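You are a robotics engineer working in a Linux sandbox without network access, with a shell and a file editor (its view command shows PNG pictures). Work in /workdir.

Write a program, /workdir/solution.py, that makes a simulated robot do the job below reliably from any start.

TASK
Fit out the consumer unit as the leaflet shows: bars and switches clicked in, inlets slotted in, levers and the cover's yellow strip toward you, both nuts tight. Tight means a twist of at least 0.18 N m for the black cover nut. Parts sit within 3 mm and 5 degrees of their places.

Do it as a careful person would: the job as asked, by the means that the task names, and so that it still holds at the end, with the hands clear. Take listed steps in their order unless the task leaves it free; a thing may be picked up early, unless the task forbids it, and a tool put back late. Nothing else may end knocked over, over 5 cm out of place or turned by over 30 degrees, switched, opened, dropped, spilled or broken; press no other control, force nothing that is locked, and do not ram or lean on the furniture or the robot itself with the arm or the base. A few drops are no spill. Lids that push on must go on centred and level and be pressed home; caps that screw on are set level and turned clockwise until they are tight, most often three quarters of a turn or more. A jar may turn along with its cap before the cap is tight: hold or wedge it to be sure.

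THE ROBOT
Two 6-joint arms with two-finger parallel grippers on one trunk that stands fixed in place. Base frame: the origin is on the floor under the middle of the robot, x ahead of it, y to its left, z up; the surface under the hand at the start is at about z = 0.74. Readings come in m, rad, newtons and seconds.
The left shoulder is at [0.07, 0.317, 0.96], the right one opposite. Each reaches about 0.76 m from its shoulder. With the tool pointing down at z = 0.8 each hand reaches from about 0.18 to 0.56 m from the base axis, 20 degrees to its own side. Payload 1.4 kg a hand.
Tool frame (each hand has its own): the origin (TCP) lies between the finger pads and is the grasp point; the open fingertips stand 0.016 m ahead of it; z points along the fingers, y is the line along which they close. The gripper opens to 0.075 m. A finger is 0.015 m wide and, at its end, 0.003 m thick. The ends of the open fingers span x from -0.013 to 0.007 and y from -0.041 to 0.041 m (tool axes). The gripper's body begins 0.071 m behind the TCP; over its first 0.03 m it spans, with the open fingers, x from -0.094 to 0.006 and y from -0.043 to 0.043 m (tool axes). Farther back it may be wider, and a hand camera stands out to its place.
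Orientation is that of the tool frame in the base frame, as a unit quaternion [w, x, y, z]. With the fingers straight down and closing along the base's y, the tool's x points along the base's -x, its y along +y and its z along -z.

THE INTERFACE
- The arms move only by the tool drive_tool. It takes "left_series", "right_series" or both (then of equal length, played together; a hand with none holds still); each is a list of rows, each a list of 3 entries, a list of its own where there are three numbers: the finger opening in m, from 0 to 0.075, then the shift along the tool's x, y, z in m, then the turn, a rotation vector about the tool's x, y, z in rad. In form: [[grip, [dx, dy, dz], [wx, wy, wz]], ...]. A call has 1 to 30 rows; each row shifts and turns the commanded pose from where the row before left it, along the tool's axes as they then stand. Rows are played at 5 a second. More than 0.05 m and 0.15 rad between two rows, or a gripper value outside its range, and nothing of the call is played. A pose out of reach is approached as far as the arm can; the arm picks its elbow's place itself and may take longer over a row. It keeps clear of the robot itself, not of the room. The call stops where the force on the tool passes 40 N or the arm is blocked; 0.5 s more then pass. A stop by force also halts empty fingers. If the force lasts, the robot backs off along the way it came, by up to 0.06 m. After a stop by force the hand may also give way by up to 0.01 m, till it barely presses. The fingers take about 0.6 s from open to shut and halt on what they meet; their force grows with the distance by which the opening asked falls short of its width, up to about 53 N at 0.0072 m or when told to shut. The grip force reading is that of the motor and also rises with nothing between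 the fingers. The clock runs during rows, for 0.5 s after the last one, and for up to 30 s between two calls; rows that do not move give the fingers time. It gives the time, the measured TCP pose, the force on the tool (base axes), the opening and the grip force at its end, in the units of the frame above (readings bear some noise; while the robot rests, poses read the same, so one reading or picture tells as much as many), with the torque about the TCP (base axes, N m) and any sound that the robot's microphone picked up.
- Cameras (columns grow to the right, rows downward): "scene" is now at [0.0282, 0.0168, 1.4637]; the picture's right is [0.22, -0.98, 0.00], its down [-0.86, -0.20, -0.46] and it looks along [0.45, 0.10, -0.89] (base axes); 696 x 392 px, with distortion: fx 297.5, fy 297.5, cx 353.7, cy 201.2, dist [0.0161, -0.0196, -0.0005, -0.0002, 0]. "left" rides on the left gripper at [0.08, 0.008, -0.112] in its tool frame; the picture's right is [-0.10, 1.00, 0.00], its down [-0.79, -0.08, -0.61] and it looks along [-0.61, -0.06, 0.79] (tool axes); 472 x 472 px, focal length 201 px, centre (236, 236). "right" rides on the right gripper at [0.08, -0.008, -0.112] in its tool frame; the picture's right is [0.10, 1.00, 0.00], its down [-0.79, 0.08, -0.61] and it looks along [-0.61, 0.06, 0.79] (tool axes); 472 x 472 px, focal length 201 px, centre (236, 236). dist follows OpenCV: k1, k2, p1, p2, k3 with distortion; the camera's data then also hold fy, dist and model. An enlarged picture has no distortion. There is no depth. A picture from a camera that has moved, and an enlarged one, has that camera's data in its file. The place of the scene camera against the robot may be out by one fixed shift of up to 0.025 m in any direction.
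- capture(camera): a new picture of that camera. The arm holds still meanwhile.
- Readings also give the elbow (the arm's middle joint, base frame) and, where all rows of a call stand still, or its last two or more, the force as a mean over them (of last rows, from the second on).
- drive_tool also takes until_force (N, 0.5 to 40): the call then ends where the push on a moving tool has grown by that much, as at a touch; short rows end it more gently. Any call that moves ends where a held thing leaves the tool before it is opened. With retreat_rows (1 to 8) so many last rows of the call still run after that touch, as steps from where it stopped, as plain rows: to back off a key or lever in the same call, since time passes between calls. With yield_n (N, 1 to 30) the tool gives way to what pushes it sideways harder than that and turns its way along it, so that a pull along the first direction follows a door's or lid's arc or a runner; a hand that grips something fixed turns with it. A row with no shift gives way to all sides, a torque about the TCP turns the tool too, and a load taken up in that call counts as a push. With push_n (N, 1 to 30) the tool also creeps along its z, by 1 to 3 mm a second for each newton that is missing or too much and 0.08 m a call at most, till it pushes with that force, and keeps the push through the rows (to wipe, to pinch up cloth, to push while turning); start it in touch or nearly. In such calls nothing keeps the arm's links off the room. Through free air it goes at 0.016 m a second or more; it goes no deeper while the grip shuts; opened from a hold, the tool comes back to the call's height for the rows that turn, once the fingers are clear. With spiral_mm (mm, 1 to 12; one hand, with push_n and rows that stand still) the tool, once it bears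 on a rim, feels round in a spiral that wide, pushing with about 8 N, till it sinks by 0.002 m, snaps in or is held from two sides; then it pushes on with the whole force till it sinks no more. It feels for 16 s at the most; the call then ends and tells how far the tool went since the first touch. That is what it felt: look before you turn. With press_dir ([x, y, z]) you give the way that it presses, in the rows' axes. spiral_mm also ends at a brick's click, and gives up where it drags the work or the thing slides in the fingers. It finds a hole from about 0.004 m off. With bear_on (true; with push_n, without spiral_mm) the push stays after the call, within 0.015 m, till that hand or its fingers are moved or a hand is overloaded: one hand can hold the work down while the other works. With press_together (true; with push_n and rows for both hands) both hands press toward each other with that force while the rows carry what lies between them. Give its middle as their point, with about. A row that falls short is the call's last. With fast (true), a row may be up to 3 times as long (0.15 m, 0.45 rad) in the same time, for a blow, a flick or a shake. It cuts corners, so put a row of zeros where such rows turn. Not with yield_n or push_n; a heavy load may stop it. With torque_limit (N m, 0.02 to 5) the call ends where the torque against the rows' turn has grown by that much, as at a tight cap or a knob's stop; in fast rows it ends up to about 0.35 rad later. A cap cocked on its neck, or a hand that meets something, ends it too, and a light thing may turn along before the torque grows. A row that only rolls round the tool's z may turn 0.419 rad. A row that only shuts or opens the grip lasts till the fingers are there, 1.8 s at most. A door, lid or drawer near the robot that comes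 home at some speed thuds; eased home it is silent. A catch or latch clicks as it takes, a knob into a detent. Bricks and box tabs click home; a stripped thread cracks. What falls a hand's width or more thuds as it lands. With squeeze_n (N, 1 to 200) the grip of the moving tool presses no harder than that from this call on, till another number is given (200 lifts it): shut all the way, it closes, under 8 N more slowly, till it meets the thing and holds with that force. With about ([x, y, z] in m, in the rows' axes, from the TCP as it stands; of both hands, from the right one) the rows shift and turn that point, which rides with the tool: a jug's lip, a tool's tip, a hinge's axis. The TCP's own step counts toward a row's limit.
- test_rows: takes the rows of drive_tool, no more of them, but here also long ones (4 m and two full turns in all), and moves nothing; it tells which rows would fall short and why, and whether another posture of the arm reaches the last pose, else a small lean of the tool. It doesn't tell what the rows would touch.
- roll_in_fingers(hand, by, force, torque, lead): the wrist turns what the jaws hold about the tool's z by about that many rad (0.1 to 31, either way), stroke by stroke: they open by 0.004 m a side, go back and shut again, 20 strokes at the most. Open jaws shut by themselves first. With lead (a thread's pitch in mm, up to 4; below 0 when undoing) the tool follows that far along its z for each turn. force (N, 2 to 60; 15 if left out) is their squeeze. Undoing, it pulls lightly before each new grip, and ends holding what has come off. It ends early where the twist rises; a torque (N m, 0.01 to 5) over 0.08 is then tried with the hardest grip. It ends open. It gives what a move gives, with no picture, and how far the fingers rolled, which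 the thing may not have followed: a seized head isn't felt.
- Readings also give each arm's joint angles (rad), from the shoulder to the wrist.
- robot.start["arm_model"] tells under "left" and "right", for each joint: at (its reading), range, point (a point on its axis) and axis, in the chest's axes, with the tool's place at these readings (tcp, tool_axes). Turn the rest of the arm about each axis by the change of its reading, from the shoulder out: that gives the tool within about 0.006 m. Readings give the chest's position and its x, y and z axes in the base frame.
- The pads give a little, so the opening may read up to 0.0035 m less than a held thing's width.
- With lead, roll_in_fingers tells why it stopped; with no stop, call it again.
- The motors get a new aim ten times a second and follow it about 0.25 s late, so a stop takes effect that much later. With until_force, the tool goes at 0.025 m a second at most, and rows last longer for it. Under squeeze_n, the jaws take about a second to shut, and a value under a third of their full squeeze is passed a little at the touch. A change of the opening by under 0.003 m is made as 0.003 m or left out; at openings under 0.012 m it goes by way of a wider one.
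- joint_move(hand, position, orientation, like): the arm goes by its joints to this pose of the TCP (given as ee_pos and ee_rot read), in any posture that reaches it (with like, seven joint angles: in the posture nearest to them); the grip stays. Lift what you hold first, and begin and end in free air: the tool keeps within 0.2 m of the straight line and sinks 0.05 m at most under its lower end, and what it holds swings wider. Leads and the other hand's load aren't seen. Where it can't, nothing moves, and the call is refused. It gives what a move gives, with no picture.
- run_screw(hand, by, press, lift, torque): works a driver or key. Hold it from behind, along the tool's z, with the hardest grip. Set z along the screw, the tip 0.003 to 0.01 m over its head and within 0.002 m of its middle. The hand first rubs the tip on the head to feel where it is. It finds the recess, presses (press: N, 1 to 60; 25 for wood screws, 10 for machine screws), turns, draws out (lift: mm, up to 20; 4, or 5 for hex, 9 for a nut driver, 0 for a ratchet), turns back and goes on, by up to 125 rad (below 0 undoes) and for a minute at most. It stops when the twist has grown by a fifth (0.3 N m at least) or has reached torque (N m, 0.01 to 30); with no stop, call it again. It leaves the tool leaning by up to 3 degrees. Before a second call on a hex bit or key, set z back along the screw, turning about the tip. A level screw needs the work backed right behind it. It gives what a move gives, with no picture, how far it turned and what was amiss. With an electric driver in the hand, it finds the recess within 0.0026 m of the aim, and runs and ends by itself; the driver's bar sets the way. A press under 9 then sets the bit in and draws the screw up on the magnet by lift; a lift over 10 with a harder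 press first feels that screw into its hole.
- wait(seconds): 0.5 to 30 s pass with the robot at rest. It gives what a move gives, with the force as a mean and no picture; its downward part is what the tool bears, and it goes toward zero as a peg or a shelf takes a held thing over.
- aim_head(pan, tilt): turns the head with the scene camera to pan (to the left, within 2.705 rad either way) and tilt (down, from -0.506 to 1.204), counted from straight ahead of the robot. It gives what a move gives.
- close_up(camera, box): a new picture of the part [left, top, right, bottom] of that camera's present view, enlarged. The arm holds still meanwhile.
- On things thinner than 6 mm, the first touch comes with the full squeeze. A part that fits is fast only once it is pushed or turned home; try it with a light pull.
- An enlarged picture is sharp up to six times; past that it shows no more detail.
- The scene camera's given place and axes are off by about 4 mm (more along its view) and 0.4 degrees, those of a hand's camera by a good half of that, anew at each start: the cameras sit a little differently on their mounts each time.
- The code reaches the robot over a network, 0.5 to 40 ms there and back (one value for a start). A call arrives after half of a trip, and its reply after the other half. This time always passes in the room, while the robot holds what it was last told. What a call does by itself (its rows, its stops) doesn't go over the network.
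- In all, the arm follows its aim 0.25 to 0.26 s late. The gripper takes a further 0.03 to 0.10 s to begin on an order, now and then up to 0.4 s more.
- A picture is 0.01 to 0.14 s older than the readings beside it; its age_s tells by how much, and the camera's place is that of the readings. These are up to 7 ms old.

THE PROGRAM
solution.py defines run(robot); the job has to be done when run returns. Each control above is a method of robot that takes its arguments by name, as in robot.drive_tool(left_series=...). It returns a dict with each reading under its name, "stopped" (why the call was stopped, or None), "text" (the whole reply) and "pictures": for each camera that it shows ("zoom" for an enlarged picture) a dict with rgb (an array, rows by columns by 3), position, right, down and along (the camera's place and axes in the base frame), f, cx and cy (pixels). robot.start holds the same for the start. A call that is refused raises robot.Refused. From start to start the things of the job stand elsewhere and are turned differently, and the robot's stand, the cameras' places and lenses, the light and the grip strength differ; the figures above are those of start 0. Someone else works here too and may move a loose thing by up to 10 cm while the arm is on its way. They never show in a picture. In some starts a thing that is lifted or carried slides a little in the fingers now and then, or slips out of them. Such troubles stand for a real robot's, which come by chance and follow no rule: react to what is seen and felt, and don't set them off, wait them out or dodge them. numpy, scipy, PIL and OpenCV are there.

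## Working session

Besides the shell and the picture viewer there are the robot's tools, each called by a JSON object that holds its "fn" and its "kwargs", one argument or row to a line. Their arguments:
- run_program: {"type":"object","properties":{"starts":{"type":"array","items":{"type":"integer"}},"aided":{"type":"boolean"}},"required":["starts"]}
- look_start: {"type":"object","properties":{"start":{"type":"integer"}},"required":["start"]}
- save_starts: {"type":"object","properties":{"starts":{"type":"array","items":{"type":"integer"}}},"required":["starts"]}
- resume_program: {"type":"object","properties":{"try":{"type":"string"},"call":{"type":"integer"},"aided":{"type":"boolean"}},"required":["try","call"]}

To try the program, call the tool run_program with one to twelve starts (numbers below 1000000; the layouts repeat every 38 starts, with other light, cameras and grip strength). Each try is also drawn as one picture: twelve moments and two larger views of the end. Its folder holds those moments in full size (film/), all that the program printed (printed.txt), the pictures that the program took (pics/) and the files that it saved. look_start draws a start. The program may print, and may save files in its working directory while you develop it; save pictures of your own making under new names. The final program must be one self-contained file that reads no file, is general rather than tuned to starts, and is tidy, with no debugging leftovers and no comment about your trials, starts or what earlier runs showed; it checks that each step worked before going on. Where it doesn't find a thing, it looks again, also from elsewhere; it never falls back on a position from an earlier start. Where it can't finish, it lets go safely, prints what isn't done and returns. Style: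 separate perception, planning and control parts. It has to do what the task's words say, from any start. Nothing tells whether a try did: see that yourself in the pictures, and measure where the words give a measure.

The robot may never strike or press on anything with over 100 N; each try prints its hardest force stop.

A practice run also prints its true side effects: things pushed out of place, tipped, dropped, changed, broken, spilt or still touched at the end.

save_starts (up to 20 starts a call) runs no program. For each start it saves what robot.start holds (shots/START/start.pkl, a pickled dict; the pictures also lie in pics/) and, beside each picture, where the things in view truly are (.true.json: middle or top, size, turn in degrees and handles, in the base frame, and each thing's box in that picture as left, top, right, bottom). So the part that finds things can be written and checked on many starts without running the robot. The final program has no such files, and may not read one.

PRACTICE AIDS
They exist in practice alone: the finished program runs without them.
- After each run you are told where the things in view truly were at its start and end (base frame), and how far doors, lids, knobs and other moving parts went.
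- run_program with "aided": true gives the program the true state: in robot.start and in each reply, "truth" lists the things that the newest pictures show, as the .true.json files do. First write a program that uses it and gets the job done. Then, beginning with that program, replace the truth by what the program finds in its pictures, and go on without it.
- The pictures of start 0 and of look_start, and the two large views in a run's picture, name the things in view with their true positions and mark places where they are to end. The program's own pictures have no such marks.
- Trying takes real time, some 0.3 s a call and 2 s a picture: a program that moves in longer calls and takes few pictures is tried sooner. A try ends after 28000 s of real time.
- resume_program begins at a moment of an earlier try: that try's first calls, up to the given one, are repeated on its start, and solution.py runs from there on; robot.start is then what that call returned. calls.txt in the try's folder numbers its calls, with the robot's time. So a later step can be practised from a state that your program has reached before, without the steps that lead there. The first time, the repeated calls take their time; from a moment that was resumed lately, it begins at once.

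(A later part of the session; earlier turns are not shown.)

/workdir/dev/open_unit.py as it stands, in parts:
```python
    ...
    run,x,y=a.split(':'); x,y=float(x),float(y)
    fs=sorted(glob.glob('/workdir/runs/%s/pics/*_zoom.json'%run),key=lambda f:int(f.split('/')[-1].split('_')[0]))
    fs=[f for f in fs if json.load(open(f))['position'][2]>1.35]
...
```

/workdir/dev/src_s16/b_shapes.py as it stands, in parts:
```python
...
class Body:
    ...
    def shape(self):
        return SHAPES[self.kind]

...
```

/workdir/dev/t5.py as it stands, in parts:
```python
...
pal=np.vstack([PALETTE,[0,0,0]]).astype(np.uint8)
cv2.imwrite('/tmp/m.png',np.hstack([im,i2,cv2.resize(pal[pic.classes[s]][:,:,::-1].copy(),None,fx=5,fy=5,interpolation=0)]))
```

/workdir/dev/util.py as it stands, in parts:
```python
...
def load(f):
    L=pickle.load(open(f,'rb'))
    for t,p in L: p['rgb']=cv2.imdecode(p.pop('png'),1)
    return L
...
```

```bash
cd /workdir/runs; sed -n 596,617p 062_start218/calls.txt | tr '\n' ';'; echo; n=$(grep -n "call 572" 063_start218/log.txt | cut -d: -f1); sed -n "$n,+18p" 063_start218/log.txt | cut -c1-150; cat > ../solution.py <<'E'
def run(robot):
    print(robot.start["text"][:900])
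E
```

```text
596 975.2 s close_up;597 979.6 s drive_tool;598 979.6 s close_up;599 981.8 s drive_tool;600 981.8 s close_up;601 984.0 s drive_tool;602 985.5 s drive_tool;603 987.1 s drive_tool;604 988.8 s drive_tool;605 988.9 s close_up;606 990.0 s drive_tool;607 990.9 s drive_tool;608 991.9 s drive_tool;609 992.8 s drive_tool;610 993.7 s drive_tool;611 994.7 s drive_tool;612 996.0 s drive_tool;613 997.0 s drive_tool;614 999.7 s drive_tool;615 999.7 s close_up;616 1003.8 s joint_move;617 1007.8 s drive_tool;
 908 leakage switch (part 13) call 572 leakage switch [390.5  72.0 776.5] right 1.61 final tilt 25 44.20 skew 0 lean 0
 921   look #158 r (0.87,1007)  corr [-0.3  0.0  0.5] 0.1
 924   look #159 r (0.86,635)  corr [-0.0 -0.2  0.1] 0.1
 924   at [ 1.5 -0.0  0.6 -0.4  0.2 -0.5]
 929   look #160 r (0.84,901)  corr [-0.1 -0.5 -0.7] 0.1 held (0.82,119)
 929   hold [-1.7  0.1 -0.3  0.2 -0.4  0.0] 44.00 w 2.07
 934   look #161 r (0.83,1129)  corr [ 0.0 -0.6 -0.2] 0.1 held (0.79,95)
 937   look #162 r (0.83,1246)  corr [-0.3 -0.1 -0.1] 0.1 held (0.78,88)
 937   CK 590 hover
 939   hover [ 0.6 -2.2  1.2 -0.3 -0.3  0.1]
 941   hover [ 0.5 -0.7 -1.9 -0.4 -0.2 -0.1]
 943   look #163 r (0.83,1364)  corr [-0.5 -0.0  0.3] 0.1 held (0.78,82)
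 943   seen [-0.1 -0.3  1.2 -0.1  0.1  0.2] bend 0.67
 949    !! 599 drive_tool heard: snap ['heard']
 949   pressed 25 [-1.8 -1.0 25.2] True
 954   look #164 r (0.81,1589)  corr [ 0.3 -1.0  0.3] 0.1
 954   sits 0.81 0.16
 954   CK 603 move
 954   latches lacking 0
```

{"fn": "resume_program", "kwargs": {
  "try": "062_start218",
  "call": 612
}}

```text
start 218: the program ran to its end; ended at 996 s after 0 calls; force stops 1, the hardest at 64 N; side effects: cu rcd0 is still touched; picture: runs/064_start218/film.png
truly, at the start (base frame, m): cable inlet middle [0.661, 0.179, 0.758], turned 12.0 degrees; cable inlet middle [0.37, 0.087, 0.758], turned 17.0 degrees; cable inlet middle [0.39, -0.184, 0.758], turned 36.0 degrees; cable inlet middle [0.322, -0.255, 0.758], turned -11.0 degrees; white front cover middle [0.485, -0.463, 0.763], turned 178.0 degrees; red main switch middle [0.357, 0.263, 0.758], turned -124.0 degrees; blue earth leakage switch middle [0.745, 0.262, 0.758], turned -142.0 degrees; narrow circuit breaker middle [0.731, 0.059, 0.776], turned -111.0 degrees; narrow circuit breaker middle [0.495, 0.316, 0.776], turned -81.0 degrees; narrow circuit breaker middle [0.543, 0.273, 0.776], turned -95.0 degrees; blue earth leakage switch middle [0.521, 0.453, 0.758], turned -106.0 degrees; narrow circuit breaker middle [0.528, 0.23, 0.776], turned -98.0 degrees; narrow circuit breaker middle [0.532, 0.182, 0.776], turned -103.0 degrees; narrow circuit breaker middle [0.465, 0.117, 0.776], turned -121.0 degrees; green earth bar middle [0.655, 0.336, 0.746], turned -104.0 degrees; blue neutral bar middle [0.422, 0.413, 0.746], turned 162.0 degrees
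truly, at the end (base frame, m): cable inlet middle [0.623, -0.183, 0.762], turned -90.0 degrees; cable inlet middle [0.623, -0.127, 0.762], turned -90.0 degrees; cable inlet middle [0.624, -0.015, 0.762], turned 90.0 degrees; cable inlet middle [0.623, -0.071, 0.762], turned -90.0 degrees; white front cover middle [0.485, -0.463, 0.763], turned 178.0 degrees; red main switch middle [0.543, -0.008, 0.783], turned -90.0 degrees; blue earth leakage switch middle [0.543, -0.135, 0.783], turned -90.0 degrees; narrow circuit breaker middle [0.731, 0.059, 0.776], turned -111.0 degrees; narrow circuit breaker middle [0.543, -0.09, 0.783], turned -91.0 degrees; narrow circuit breaker middle [0.543, 0.273, 0.776], turned -95.0 degrees; blue earth leakage switch middle [0.543, -0.044, 0.783], turned -90.0 degrees; narrow circuit breaker middle [0.543, -0.108, 0.783], turned -90.0 degrees; narrow circuit breaker middle [0.404, 0.177, 0.776], turned -121.0 degrees; narrow circuit breaker middle [0.543, -0.072, 0.783], turned -90.0 degrees; green earth bar middle [0.477, -0.019, 0.756], turned 90.0 degrees; blue neutral bar middle [0.477, -0.179, 0.756], turned 90.0 degrees
clock: 996.0
left_ee_pos: [-0.0446, 0.5227, 0.9785]
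left_ee_rot: [-0.005, 0.841, -0.541, -0.008]
left_wrist_force: [-0.2, 0.1, -0.1]
left_ft_torque: [0.0, -0.01, 0.0]
left_gripper_width: 0.0576
left_gripper_force: 0.0
left_joint angles: [-2.009, 0.051, 0.0, 1.777, 1.295, 1.571, -0.009]
left_elbow: [0.0457, 0.33, 1.2242]
right_ee_pos: [0.5437, -0.1365, 0.8096]
right_ee_rot: [-0.152, 0.689, -0.688, -0.171]
right_wrist_force: [-2.2, 0.2, 1.8]
right_ft_torque: [0.3, -0.73, -0.23]
right_gripper_width: 0.044
right_gripper_force: 52.8
right_joint angles: [0.258, 1.049, 0.0, 0.922, 1.073, 1.119, -1.292]
right_elbow: [0.3009, -0.2359, 1.0919]
right joints allow a turn about the tool's z of: [1.047, -0.698]
chest position: [0.0, 0.0002, 0.9601]
chest axes: [[1.0, 0.0, 0.0001], [0.0, 1.0, 0.0], [-0.0001, 0.0, 1.0]]
head pan, tilt: [0.002, 1.049]
heard: snap
stops so far: 1, the hardest at 64 N
stop
```

```bash
cd /workdir; cp dev/final_v3.py solution.py; md5sum solution.py
```

```text
f5767fc583596708e0c5fc2a841dc2db  solution.py
```

{"fn": "run_program", "kwargs": {
  "starts": [223,224,225,226,227,228,229,230]
}}

```text
start 223: the program ran to its end; ended at 1929 s after 1024 calls; force stops 0; side effects: none; picture: runs/065_start223/film.png
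truly, at the start (base frame, m): cable inlet middle [0.412, 0.05, 0.758], turned -151.0 degrees; cable inlet middle [0.417, 0.113, 0.758], turned 142.0 degrees; cable inlet middle [0.38, 0.172, 0.758], turned -94.0 degrees; cable inlet middle [0.424, -0.014, 0.758], turned -166.0 degrees; white front cover middle [0.545, -0.325, 0.763], turned -21.0 degrees; red main switch middle [0.651, 0.42, 0.776], turned -90.0 degrees; blue earth leakage switch middle [0.671, 0.323, 0.776], turned -116.0 degrees; narrow circuit breaker middle [0.59, 0.214, 0.776], turned -70.0 degrees; narrow circuit breaker middle [0.485, 0.385, 0.776], turned -72.0 degrees; narrow circuit breaker middle [0.44, 0.326, 0.776], turned -78.0 degrees; blue earth leakage switch middle [0.327, 0.396, 0.758], turned 172.0 degrees; narrow circuit breaker middle [0.408, 0.273, 0.776], turned -67.0 degrees; narrow circuit breaker middle [0.557, 0.273, 0.776], turned -54.0 degrees; narrow circuit breaker middle [0.451, 0.183, 0.776], turned -104.0 degrees; green earth bar middle [0.32, 0.308, 0.746], turned 74.0 degrees; blue neutral bar middle [0.44, 0.46, 0.746], turned 74.0 degrees
truly, at the end (base frame, m): cable inlet middle [0.627, 0.065, 0.762], turned -83.0 degrees; cable inlet middle [0.634, 0.009, 0.762], turned 97.0 degrees; cable inlet middle [0.641, -0.046, 0.762], turned 97.0 degrees; white front cover middle [0.559, -0.028, 0.785], turned -83.0 degrees; red main switch middle [0.546, 0.062, 0.783], turned -83.0 degrees; blue earth leakage switch middle [0.551, 0.026, 0.783], turned -82.0 degrees; narrow circuit breaker middle [0.571, -0.128, 0.783], turned -82.0 degrees; narrow circuit breaker middle [0.568, -0.11, 0.783], turned -82.0 degrees; narrow circuit breaker middle [0.557,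 -0.019, 0.783], turned -82.0 degrees; blue earth leakage switch middle [0.563, -0.065, 0.783], turned -82.0 degrees; narrow circuit breaker middle [0.554, -0.001, 0.783], turned -82.0 degrees; narrow circuit breaker middle [0.559, -0.038, 0.783], turned -82.0 degrees; narrow circuit breaker middle [0.566, -0.092, 0.783], turned -82.0 degrees; black cover nut middle [0.54, 0.108, 0.809], turned -177.0 degrees; black cover nut middle [0.576, -0.165, 0.809], turned 153.0 degrees
The consumer unit is fitted out.

start 224: the program ran to its end; ended at 1813 s after 1089 calls; force stops 0; side effects: none; picture: runs/065_start224/film.png
truly, at the start (base frame, m): cable inlet middle [0.556, 0.235, 0.758], turned -97.0 degrees; cable inlet middle [0.271, 0.258, 0.758], turned -92.0 degrees; cable inlet middle [0.61, 0.024, 0.758], turned 171.0 degrees; cable inlet middle [0.547, -0.08, 0.758], turned -172.0 degrees; white front cover middle [0.525, -0.286, 0.763], turned 161.0 degrees; red main switch middle [0.622, 0.458, 0.758], turned 177.0 degrees; blue earth leakage switch middle [0.35, 0.601, 0.758], turned 153.0 degrees; narrow circuit breaker middle [0.513, 0.321, 0.776], turned -47.0 degrees; narrow circuit breaker middle [0.466, 0.466, 0.776], turned -71.0 degrees; narrow circuit breaker middle [0.333, 0.438, 0.776], turned -85.0 degrees; blue earth leakage switch middle [0.196, 0.404, 0.758], turned 171.0 degrees; narrow circuit breaker middle [0.313, 0.386, 0.776], turned -83.0 degrees; narrow circuit breaker middle [0.414, 0.4, 0.776], turned -86.0 degrees; narrow circuit breaker middle [0.392, 0.323, 0.776], turned -71.0 degrees; green earth bar middle [0.297, 0.152, 0.746], turned 70.0 degrees; blue neutral bar middle [0.465, 0.534,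 0.746], turned -128.0 degrees
truly, at the end (base frame, m): cable inlet middle [0.53, 0.193, 0.762], turned -80.0 degrees; white front cover middle [0.465, 0.098, 0.785], turned -80.0 degrees; red main switch middle [0.45, 0.187, 0.783], turned -80.0 degrees; blue earth leakage switch middle [0.456, 0.151, 0.783], turned -80.0 degrees; narrow circuit breaker middle [0.483, -0.002, 0.783], turned -80.0 degrees; narrow circuit breaker middle [0.467, 0.088, 0.783], turned -81.0 degrees; narrow circuit breaker middle [0.48, 0.016, 0.783], turned -81.0 degrees; blue earth leakage switch middle [0.472, 0.061, 0.783], turned -80.0 degrees; narrow circuit breaker middle [0.464, 0.106, 0.782], turned -80.0 degrees; narrow circuit breaker middle [0.477, 0.034, 0.783], turned -80.0 degrees; narrow circuit breaker middle [0.461, 0.124, 0.783], turned -80.0 degrees; blue neutral bar middle [0.414, 0.007, 0.756], turned -80.0 degrees; blue neutral bar middle [0.401, 0.086, 0.756], turned -80.0 degrees; black cover nut middle [0.489, -0.039, 0.809], turned 91.0 degrees; black cover nut middle [0.442, 0.233, 0.809], turned 159.0 degrees
Setback at the inlet (part 7): the inlet does not go into its place.
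Setback at the breaker (part 14): the left arm fell short: stopped in row 7 (left hand): the held thing left the tool; the commanded pose is now the measured one.
The consumer unit is fitted out.

start 225: the program ran to its end; ended at 1759 s after 1008 calls; force stops 0; side effects: none; picture: runs/065_start225/film.png
truly, at the start (base frame, m): cable inlet middle [0.249, 0.396, 0.758], turned -145.0 degrees; cable inlet middle [0.293, -0.146, 0.758], turned -154.0 degrees; cable inlet middle [0.61, 0.052, 0.758], turned 129.0 degrees; cable inlet middle [0.325, 0.143, 0.758], turned -47.0 degrees; white front cover middle [0.549, -0.359, 0.763], turned -57.0 degrees; red main switch middle [0.503, 0.51, 0.758], turned 176.0 degrees; blue earth leakage switch middle [0.262, 0.542, 0.758], turned 65.0 degrees; narrow circuit breaker middle [0.505, 0.228, 0.776], turned -80.0 degrees; narrow circuit breaker middle [0.397, 0.496, 0.776], turned -111.0 degrees; narrow circuit breaker middle [0.365, 0.404, 0.776], turned -116.0 degrees; blue earth leakage switch middle [0.64, 0.298, 0.758], turned -90.0 degrees; narrow circuit breaker middle [0.344, 0.344, 0.776], turned -83.0 degrees; narrow circuit breaker middle [0.334, 0.299, 0.776], turned -72.0 degrees; narrow circuit breaker middle [0.41, 0.257, 0.776], turned -87.0 degrees; green earth bar middle [0.233, 0.274, 0.746], turned -161.0 degrees; blue neutral bar middle [0.461, 0.333, 0.746], turned -89.0 degrees
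truly, at the end (base frame, m): cable inlet middle [0.533, 0.073, 0.762], turned -84.0 degrees; cable inlet middle [0.545, -0.038, 0.762], turned 97.0 degrees; cable inlet middle [0.527, 0.129, 0.762], turned -84.0 degrees; white front cover middle [0.456, 0.038, 0.785], turned -84.0 degrees; red main switch middle [0.447, 0.128, 0.783], turned -84.0 degrees; blue earth leakage switch middle [0.451, 0.091, 0.783], turned -84.0 degrees; narrow circuit breaker middle [0.463, -0.026, 0.783], turned -84.0 degrees; narrow circuit breaker middle [0.467, -0.062, 0.783], turned -84.0 degrees; narrow circuit breaker middle [0.465, -0.044, 0.783], turned -85.0 degrees; blue earth leakage switch middle [0.461, 0.001, 0.783], turned -84.0 degrees; narrow circuit breaker middle [0.458, 0.028, 0.783], turned -84.0 degrees; narrow circuit breaker middle [0.454, 0.064, 0.783], turned -84.0 degrees; narrow circuit breaker middle [0.456, 0.046, 0.782], turned -85.0 degrees; blue neutral bar middle [0.4, -0.049, 0.756], turned -84.0 degrees; blue neutral bar middle [0.391, 0.03, 0.756], turned 97.0 degrees; black cover nut middle [0.442, 0.174, 0.809], turned -176.0 degrees
The consumer unit is fitted out.

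start 226: the program ran to its end; ended at 1975 s after 1104 calls; force stops 0; side effects: none; picture: runs/065_start226/film.png
truly, at the start (base frame, m): cable inlet middle [0.297, -0.089, 0.758], turned -47.0 degrees; cable inlet middle [0.541, -0.262, 0.758], turned 41.0 degrees; cable inlet middle [0.398, -0.244, 0.758], turned 157.0 degrees; cable inlet middle [0.305, 0.047, 0.758], turned 151.0 degrees; white front cover middle [0.357, -0.409, 0.763], turned -9.0 degrees; red main switch middle [0.624, 0.4, 0.758], turned 99.0 degrees; blue earth leakage switch middle [0.733, 0.206, 0.758], turned -127.0 degrees; narrow circuit breaker middle [0.56, 0.165, 0.776], turned -118.0 degrees; narrow circuit breaker middle [0.521, 0.333, 0.776], turned -108.0 degrees; narrow circuit breaker middle [0.465, 0.296, 0.776], turned -103.0 degrees; blue earth leakage switch middle [0.616, 0.004, 0.758], turned 27.0 degrees; narrow circuit breaker middle [0.464, 0.236, 0.776], turned -82.0 degrees; narrow circuit breaker middle [0.459, 0.18, 0.776], turned -93.0 degrees; narrow circuit breaker middle [0.421, 0.129, 0.776], turned -94.0 degrees; green earth bar middle [0.265, -0.007, 0.746], turned -7.0 degrees; blue neutral bar middle [0.491, 0.434, 0.746], turned 29.0 degrees
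truly, at the end (base frame, m): cable inlet middle [0.542, -0.067, 0.762], turned -99.0 degrees; cable inlet middle [0.55, -0.012, 0.762], turned 81.0 degrees; white front cover middle [0.458, -0.083, 0.785], turned -99.0 degrees; red main switch middle [0.472, 0.007, 0.783], turned -99.0 degrees; blue earth leakage switch middle [0.453, -0.119, 0.783], turned -99.0 degrees; narrow circuit breaker middle [0.443, -0.182, 0.783], turned -99.0 degrees; narrow circuit breaker middle [0.446, -0.164, 0.783], turned -99.0 degrees; narrow circuit breaker middle [0.448, -0.146, 0.783], turned -98.0 degrees; blue earth leakage switch middle [0.466, -0.029, 0.783], turned -99.0 degrees; narrow circuit breaker middle [0.46, -0.074, 0.783], turned -98.0 degrees; narrow circuit breaker middle [0.457, -0.092, 0.783], turned -98.0 degrees; narrow circuit breaker middle [0.462, -0.056, 0.782], turned -98.0 degrees; green earth bar middle [0.405, 0.006, 0.756], turned -99.0 degrees; blue neutral bar middle [0.381, -0.152, 0.756], turned 81.0 degrees; black cover nut middle [0.437, -0.219, 0.809], turned -117.0 degrees; black cover nut middle [0.479, 0.054, 0.809], turned -43.0 degrees
Setback at the main switch (part 8): the right arm fell short: stopped in row 7 (right hand): the held thing left the tool; the commanded pose is now the measured one.
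Setback at the breaker (part 10): the right arm fell short: stopped in row 6 (right hand): the held thing left the tool; the commanded pose is now the measured one.
Setback at the breaker (part 10): the fingers did not get round the breaker.
Setback at the leakage switch (part 13): the leakage switch is no longer where it was.
The consumer unit is fitted out.

start 227: the program ran to its end; ended at 2124 s after 1139 calls; force stops 0; side effects: none; picture: runs/065_start227/film.png
truly, at the start (base frame, m): cable inlet middle [0.667, 0.215, 0.758], turned -132.0 degrees; cable inlet middle [0.4, -0.105, 0.758], turned 64.0 degrees; cable inlet middle [0.327, -0.137, 0.758], turned -112.0 degrees; cable inlet middle [0.352, -0.184, 0.758], turned 7.0 degrees; white front cover middle [0.568, -0.415, 0.763], turned -151.0 degrees; red main switch middle [0.457, 0.433, 0.758], turned 168.0 degrees; blue earth leakage switch middle [0.406, 0.266, 0.758], turned 20.0 degrees; narrow circuit breaker middle [0.61, 0.101, 0.776], turned -79.0 degrees; narrow circuit breaker middle [0.473, 0.346, 0.776], turned -98.0 degrees; narrow circuit breaker middle [0.482, 0.278, 0.776], turned -86.0 degrees; blue earth leakage switch middle [0.778, 0.281, 0.758], turned 165.0 degrees; narrow circuit breaker middle [0.574, 0.231, 0.776], turned -111.0 degrees; narrow circuit breaker middle [0.443, 0.165, 0.776], turned -73.0 degrees; narrow circuit breaker middle [0.488, 0.106, 0.776], turned -64.0 degrees; green earth bar middle [0.373, -0.012, 0.746], turned 72.0 degrees; blue neutral bar middle [0.349, 0.376, 0.746], turned 171.0 degrees
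truly, at the end (base frame, m): cable inlet middle [0.637, -0.169, 0.762], turned -86.0 degrees; cable inlet middle [0.624, -0.001, 0.762], turned 94.0 degrees; cable inlet middle [0.632, -0.113, 0.762], turned -85.0 degrees; cable inlet middle [0.628, -0.057, 0.762], turned -86.0 degrees; white front cover middle [0.551, -0.09, 0.785], turned -86.0 degrees; red main switch middle [0.543, 0.0, 0.783], turned -86.0 degrees; blue earth leakage switch middle [0.546, -0.037, 0.782], turned -86.0 degrees; narrow circuit breaker middle [0.558, -0.191, 0.783], turned -86.0 degrees; narrow circuit breaker middle [0.55, -0.082, 0.783], turned -86.0 degrees; narrow circuit breaker middle [0.551, -0.1, 0.783], turned -86.0 degrees; blue earth leakage switch middle [0.553, -0.127, 0.783], turned -86.0 degrees; narrow circuit breaker middle [0.557, -0.173, 0.783], turned -86.0 degrees; narrow circuit breaker middle [0.548, -0.064, 0.783], turned -86.0 degrees; narrow circuit breaker middle [0.555, -0.155, 0.783], turned -86.0 degrees; green earth bar middle [0.478, -0.016, 0.756], turned 94.0 degrees; blue neutral bar middle [0.485, -0.096, 0.756], turned 95.0 degrees
The consumer unit is fitted out.

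start 228: the program ran to its end; ended at 1552 s after 871 calls; force stops 0; side effects: none; picture: runs/065_start228/film.png
truly, at the start (base frame, m): cable inlet middle [0.425, 0.303, 0.758], turned 15.0 degrees; cable inlet middle [0.506, -0.029, 0.758], turned -53.0 degrees; cable inlet middle [0.258, 0.074, 0.758], turned -127.0 degrees; cable inlet middle [0.305, 0.14, 0.758], turned -113.0 degrees; white front cover middle [0.497, -0.259, 0.763], turned 166.0 degrees; red main switch middle [0.189, 0.457, 0.758], turned 89.0 degrees; blue earth leakage switch middle [0.651, 0.478, 0.758], turned 16.0 degrees; narrow circuit breaker middle [0.495, 0.404, 0.776], turned -50.0 degrees; narrow circuit breaker middle [0.344, 0.549, 0.776], turned -86.0 degrees; narrow circuit breaker middle [0.303, 0.475, 0.776], turned -78.0 degrees; blue earth leakage switch middle [0.537, 0.286, 0.758], turned -164.0 degrees; narrow circuit breaker middle [0.334, 0.437, 0.776], turned -79.0 degrees; narrow circuit breaker middle [0.35, 0.391, 0.776], turned -83.0 degrees; narrow circuit breaker middle [0.279, 0.309, 0.776], turned -94.0 degrees; green earth bar middle [0.189, 0.551, 0.746], turned -145.0 degrees; blue neutral bar middle [0.451, 0.605, 0.746], turned -13.0 degrees
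truly, at the end (base frame, m): cable inlet middle [0.521, 0.071, 0.762], turned 102.0 degrees; cable inlet middle [0.508, 0.126, 0.762], turned -78.0 degrees; cable inlet middle [0.485, 0.235, 0.762], turned -77.0 degrees; cable inlet middle [0.497, 0.18, 0.762], turned -77.0 degrees; white front cover middle [0.425, 0.137, 0.785], turned -78.0 degrees; red main switch middle [0.405, 0.225, 0.783], turned -78.0 degrees; blue earth leakage switch middle [0.432, 0.1, 0.783], turned -78.0 degrees; narrow circuit breaker middle [0.442, 0.056, 0.783], turned -78.0 degrees; narrow circuit breaker middle [0.446, 0.038, 0.783], turned -78.0 degrees; narrow circuit breaker middle [0.438, 0.074, 0.783], turned -78.0 degrees; blue earth leakage switch middle [0.413, 0.189, 0.783], turned -78.0 degrees; narrow circuit breaker middle [0.426, 0.127, 0.783], turned -78.0 degrees; narrow circuit breaker middle [0.422, 0.145, 0.783], turned -79.0 degrees; narrow circuit breaker middle [0.418, 0.163, 0.782], turned -78.0 degrees; blue neutral bar middle [0.377, 0.044, 0.756], turned -77.0 degrees; black cover nut middle [0.395, 0.271, 0.809], turned 154.0 degrees
The consumer unit is fitted out.

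start 229: the program ran to its end; ended at 1915 s after 1067 calls; force stops 0; side effects: none; picture: runs/065_start229/film.png
truly, at the start (base frame, m): cable inlet middle [0.284, -0.128, 0.758], turned 36.0 degrees; cable inlet middle [0.33, 0.033, 0.758], turned -116.0 degrees; cable inlet middle [0.291, -0.05, 0.758], turned -121.0 degrees; cable inlet middle [0.28, 0.126, 0.758], turned 31.0 degrees; white front cover middle [0.416, -0.488, 0.763], turned -41.0 degrees; red main switch middle [0.472, 0.44, 0.758], turned 33.0 degrees; blue earth leakage switch middle [0.564, 0.279, 0.758], turned -79.0 degrees; narrow circuit breaker middle [0.545, 0.075, 0.776], turned -115.0 degrees; narrow circuit breaker middle [0.434, 0.315, 0.776], turned -108.0 degrees; narrow circuit breaker middle [0.446, 0.27, 0.776], turned -94.0 degrees; blue earth leakage switch middle [0.611, 0.385, 0.758], turned -174.0 degrees; narrow circuit breaker middle [0.445, 0.231, 0.776], turned -102.0 degrees; narrow circuit breaker middle [0.502, 0.152, 0.776], turned -83.0 degrees; narrow circuit breaker middle [0.412, 0.107, 0.776], turned -105.0 degrees; green earth bar middle [0.646, 0.226, 0.746], turned 25.0 degrees; blue neutral bar middle [0.349, 0.266, 0.746], turned 163.0 degrees
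truly, at the end (base frame, m): cable inlet middle [0.54, -0.137, 0.762], turned -94.0 degrees; cable inlet middle [0.543, -0.081, 0.762], turned -94.0 degrees; cable inlet middle [0.536, -0.194, 0.762], turned 87.0 degrees; cable inlet middle [0.547, -0.026, 0.762], turned -94.0 degrees; white front cover middle [0.463, -0.104, 0.785], turned -94.0 degrees; red main switch middle [0.468, -0.014, 0.783], turned -93.0 degrees; blue earth leakage switch middle [0.459, -0.141, 0.782], turned -93.0 degrees; narrow circuit breaker middle [0.462, -0.095, 0.783], turned -94.0 degrees; narrow circuit breaker middle [0.458, -0.168, 0.783], turned -94.0 degrees; narrow circuit breaker middle [0.456, -0.186, 0.783], turned -94.0 degrees; blue earth leakage switch middle [0.465, -0.05, 0.783], turned -94.0 degrees; narrow circuit breaker middle [0.461, -0.114, 0.782], turned -94.0 degrees; narrow circuit breaker middle [0.455, -0.204, 0.783], turned -94.0 degrees; narrow circuit breaker middle [0.464, -0.077, 0.783], turned -94.0 degrees; blue neutral bar middle [0.391, -0.18, 0.756], turned 86.0 degrees; blue neutral bar middle [0.396, -0.1, 0.756], turned -94.0 degrees
Setback at the neutral bar (part 3): the fingers did not close on the neutral bar.
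Setback at the breaker (part 15): the left arm fell short: stopped in row 7 (left hand): the held thing left the tool; the commanded pose is now the measured one.
The consumer unit is fitted out.

start 230: the program ran to its end; ended at 1029 s after 837 calls; force stops 0; side effects: none; picture: runs/065_start230/film.png
truly, at the start (base frame, m): cable inlet middle [0.368, -0.059, 0.758], turned 119.0 degrees; cable inlet middle [0.408, 0.007, 0.758], turned 50.0 degrees; cable inlet middle [0.347, 0.045, 0.758], turned -38.0 degrees; cable inlet middle [0.361, -0.202, 0.758], turned -34.0 degrees; white front cover middle [0.449, -0.42, 0.763], turned 157.0 degrees; red main switch middle [0.683, 0.314, 0.758], turned -88.0 degrees; blue earth leakage switch middle [0.816, 0.263, 0.758], turned 5.0 degrees; narrow circuit breaker middle [0.69, 0.112, 0.776], turned -67.0 degrees; narrow circuit breaker middle [0.51, 0.391, 0.776], turned -82.0 degrees; narrow circuit breaker middle [0.477, 0.337, 0.776], turned -92.0 degrees; blue earth leakage switch middle [0.629, 0.223, 0.776], turned -100.0 degrees; narrow circuit breaker middle [0.403, 0.215, 0.776], turned -93.0 degrees; narrow circuit breaker middle [0.535, 0.278, 0.776], turned -85.0 degrees; narrow circuit breaker middle [0.541, 0.182, 0.776], turned -105.0 degrees; green earth bar middle [0.366, 0.3, 0.746], turned 165.0 degrees; blue neutral bar middle [0.538, 0.468, 0.746], turned 114.0 degrees
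truly, at the end (base frame, m): cable inlet middle [0.599, -0.017, 0.762], turned 81.0 degrees; cable inlet middle [0.583, -0.128, 0.762], turned 82.0 degrees; cable inlet middle [0.606, 0.037, 0.762], turned 82.0 degrees; cable inlet middle [0.591, -0.073, 0.762], turned -98.0 degrees; white front cover middle [0.449, -0.42, 0.763], turned 157.0 degrees; red main switch middle [0.528, 0.056, 0.783], turned -98.0 degrees; blue earth leakage switch middle [0.887, 0.324, 0.758], turned 4.0 degrees; narrow circuit breaker middle [0.69, 0.112, 0.776], turned -67.0 degrees; narrow circuit breaker middle [0.51, 0.391, 0.776], turned -82.0 degrees; narrow circuit breaker middle [0.516, -0.025, 0.783], turned -98.0 degrees; blue earth leakage switch middle [0.523, 0.02, 0.783], turned -98.0 degrees; narrow circuit breaker middle [0.519, -0.007, 0.783], turned -98.0 degrees; narrow circuit breaker middle [0.514, -0.043, 0.783], turned -98.0 degrees; narrow circuit breaker middle [0.541, 0.182, 0.776], turned -105.0 degrees; green earth bar middle [0.461, 0.054, 0.756], turned -98.0 degrees; blue neutral bar middle [0.439, -0.104, 0.756], turned 82.0 degrees
Setback at the main switch (part 8): the main switch does not go into its place.
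Setback at the breaker (part 11): the left arm fell short: stopped in row 6 (left hand): the held thing left the tool; the commanded pose is now the measured one.
Setback at the leakage switch (part 13): the leakage switch is not where it should be.
Setback at the leakage switch (part 13): no leakage switch is within reach.
Setback at the leakage switch (part 13): no leakage switch is within reach.
Setback at the leakage switch (part 13): no leakage switch is within reach.
Setback at the leakage switch (part 13): no leakage switch is within reach.
Setback at the leakage switch (part 13): no leakage switch is within reach.
Setback at the leakage switch (part 13): no leakage switch is within reach.
Setback at the leakage switch (part 13): no leakage switch is within reach.
Setback at the leakage switch (part 13): no leakage switch is within reach.
Setback at the leakage switch (part 13): no leakage switch is within reach.
Setback at the leakage switch (part 13): no leakage switch is within reach.
Setback at the leakage switch (part 13): no leakage switch is within reach.
Setback at the leakage switch (part 13): no leakage switch is within reach.
Setback at the leakage switch (part 13): no leakage switch is within reach.
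Setback at the leakage switch (part 13): no leakage switch is within reach.
Setback at the leakage switch (part 13): no leakage switch is within reach.
Setback at the leakage switch (part 13): no leakage switch is within reach.
Setback at the leakage switch (part 13): no leakage switch is within reach.
Stopping: no leakage switch is within reach.
Not done: leakage switch (part 13), breaker (part 14), breaker (part 15), breaker (part 16), cover (part 17), nut (part 18), nut (part 19).
```

```bash
cd /workdir/runs; python3 - <<'E'
import glob,json,cv2,numpy as np
run='065_start230'
n=lambda f:int(f.split('/')[-1].split('_')[0])
fs=sorted(glob.glob('/workdir/runs/%s/pics/*_zoom.json'%run),key=n)
def proj(d,P):
    R=np.array([d['right'],d['down'],d['along']]); L=(P-np.array(d['position']))@R.T
    return L[...,:2]/L[...,2:]*d['f']+[d['cx'],d['cy']]
old,new=np.array([0.816,0.263,0.776]),np.array([0.887,0.324,0.776])
rows=[]
for f in fs:
    d=json.load(open(f))
    if d['position'][2]>1.35:
        im=cv2.imread(f[:-4]+'png'); u=proj(d,np.array([old,new])).astype(int)
        if (u>4).all() and (u<np.array(im.shape[1::-1])-4).all():
            c=[im[y-3:y+4,x-3:x+4].reshape(-1,3).mean(0) for x,y in u]
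            rows.append((n(f),[round(k[0]/k[2],2) for k in c],f))
k=next(i for i,r in enumerate(rows) if r[1][1]>r[1][0]+0.1)
print([(r[0],[float(x) for x in r[1]]) for r in rows[k-2:k+2]])
sel=[f for f in fs if rows[k-1][0]<=n(f)<=rows[k][0]]
for f in sel: print(n(f),np.round(json.load(open(f))['position'],3))
hand=[f for f in sel if json.load(open(f))['position'][2]<1.35][-1]
out=[]
for f in (rows[k-1][2],hand,rows[k][2]):
    d=json.load(open(f)); im=cv2.imread(f[:-4]+'png')
    if f!=hand:
        for P,c in ((old,(0,0,255)),(new,(0,255,0))): cv2.circle(im,tuple(proj(d,P).astype(int).tolist()),3,c,-1)
        im=cv2.getRectSubPix(im,(300,300),tuple(map(float,proj(d,old)+(0,50))))
    im=cv2.resize(im,(450,450)); cv2.putText(im,str(n(f)),(5,20),0,.6,(0,255,255),2); out.append(im)
cv2.imwrite('/tmp/m.png',np.hstack(out))
E
```

```text
[(669, [0.8, 0.78]), (670, [0.8, 0.79]), (685, [0.39, 0.83]), (698, [0.39, 0.83])]
670 [0.034 0.    1.467]
672 [0.631 0.282 0.777]
674 [0.625 0.283 0.77 ]
680 [0.638 0.281 0.842]
684 [0.034 0.    1.467]
685 [0.034 0.    1.467]
```

View /tmp/m.png

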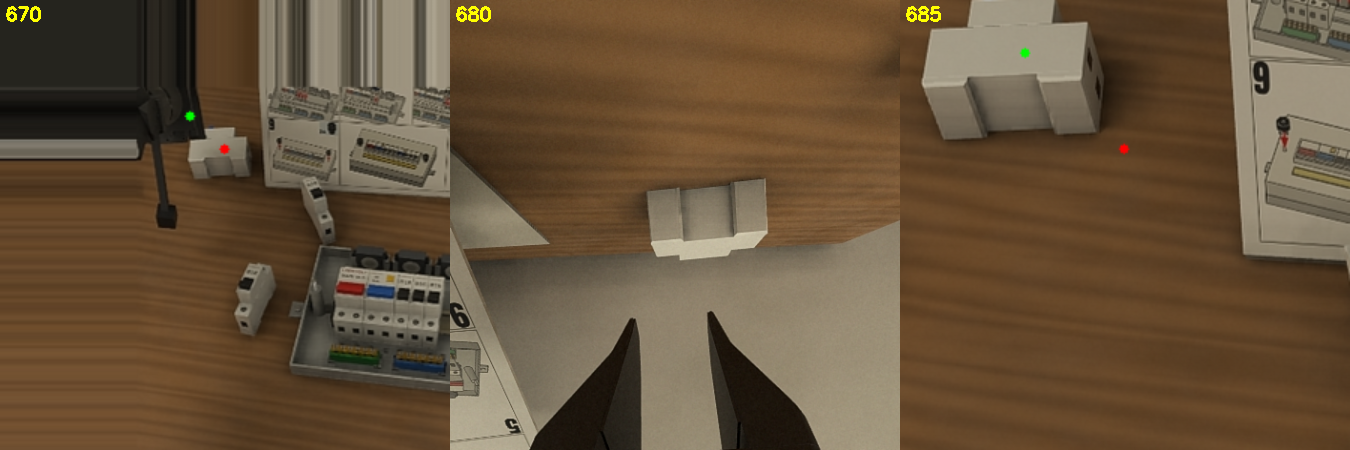

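```bash
cd /workdir/runs/065_start230; sed -n 662,682p calls.txt | tr '\n' ';'; ls pics | grep -E "^(66[0-9]|67[0-9]|680)_.*png" | tr '\n' ' '; python3 - <<'E'
import glob,json,cv2,numpy as np
out=[]
for k in range(664,681):
    for f in glob.glob('pics/%d_zoom.json'%k):
        d=json.load(open(f))
        if d['position'][2]<1.3:
            print(k,np.round(d['position'],3),np.round(d['along'],2))
            im=cv2.resize(cv2.imread(f[:-4]+'png'),(400,400)); cv2.putText(im,str(k),(5,20),0,.6,(0,255,255),2); out.append(im)
cv2.imwrite('/tmp/m.png',np.hstack(out))
E
```

```text
662 1005.4 s close_up;663 1005.4 s close_up;664 1005.4 s close_up;665 1005.5 s close_up;666 1005.5 s close_up;667 1005.5 s close_up;668 1005.5 s close_up;669 1005.6 s close_up;670 1007.0 s close_up;671 1007.0 s close_up;672 1007.0 s close_up;673 1007.0 s close_up;674 1007.0 s close_up;675 1007.1 s close_up;676 1007.1 s close_up;677 1007.1 s close_up;678 1007.2 s close_up;679 1007.2 s close_up;680 1007.2 s close_up;681 1007.2 s close_up;682 1008.6 s close_up;668_zoom.png 669_zoom.png 670_zoom.png 672_zoom.png 674_zoom.png 680_zoom.png 668 [0.63  0.283 0.839] [0.99 0.02 0.16]
672 [0.631 0.282 0.777] [0.99 0.02 0.15]
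674 [0.625 0.283 0.77 ] [0.99 0.02 0.13]
680 [0.638 0.281 0.842] [0.99 0.01 0.17]
```

View /tmp/m.png

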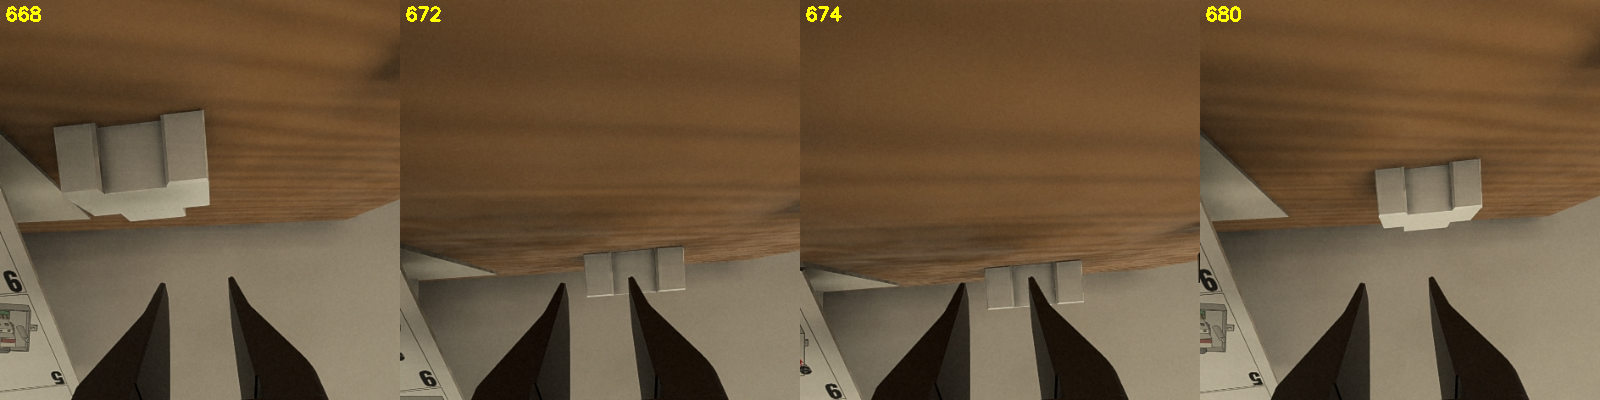

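```bash
cd /workdir/runs; python3 ../dev/open_unit.py 065_start223:0.559:-0.028 065_start224:0.465:0.098 065_start225:0.456:0.038 065_start226:0.458:-0.083 065_start227:0.551:-0.09 065_start228:0.425:0.137 065_start229:0.463:-0.104; python3 -c "
import cv2; im=cv2.imread('/tmp/chk/open.png'); cv2.imwrite('/tmp/chk/open.png',cv2.resize(im,None,fx=.7,fy=.7,interpolation=cv2.INTER_AREA))"; md5sum ../solution.py
```

```text
f5767fc583596708e0c5fc2a841dc2db  ../solution.py
```

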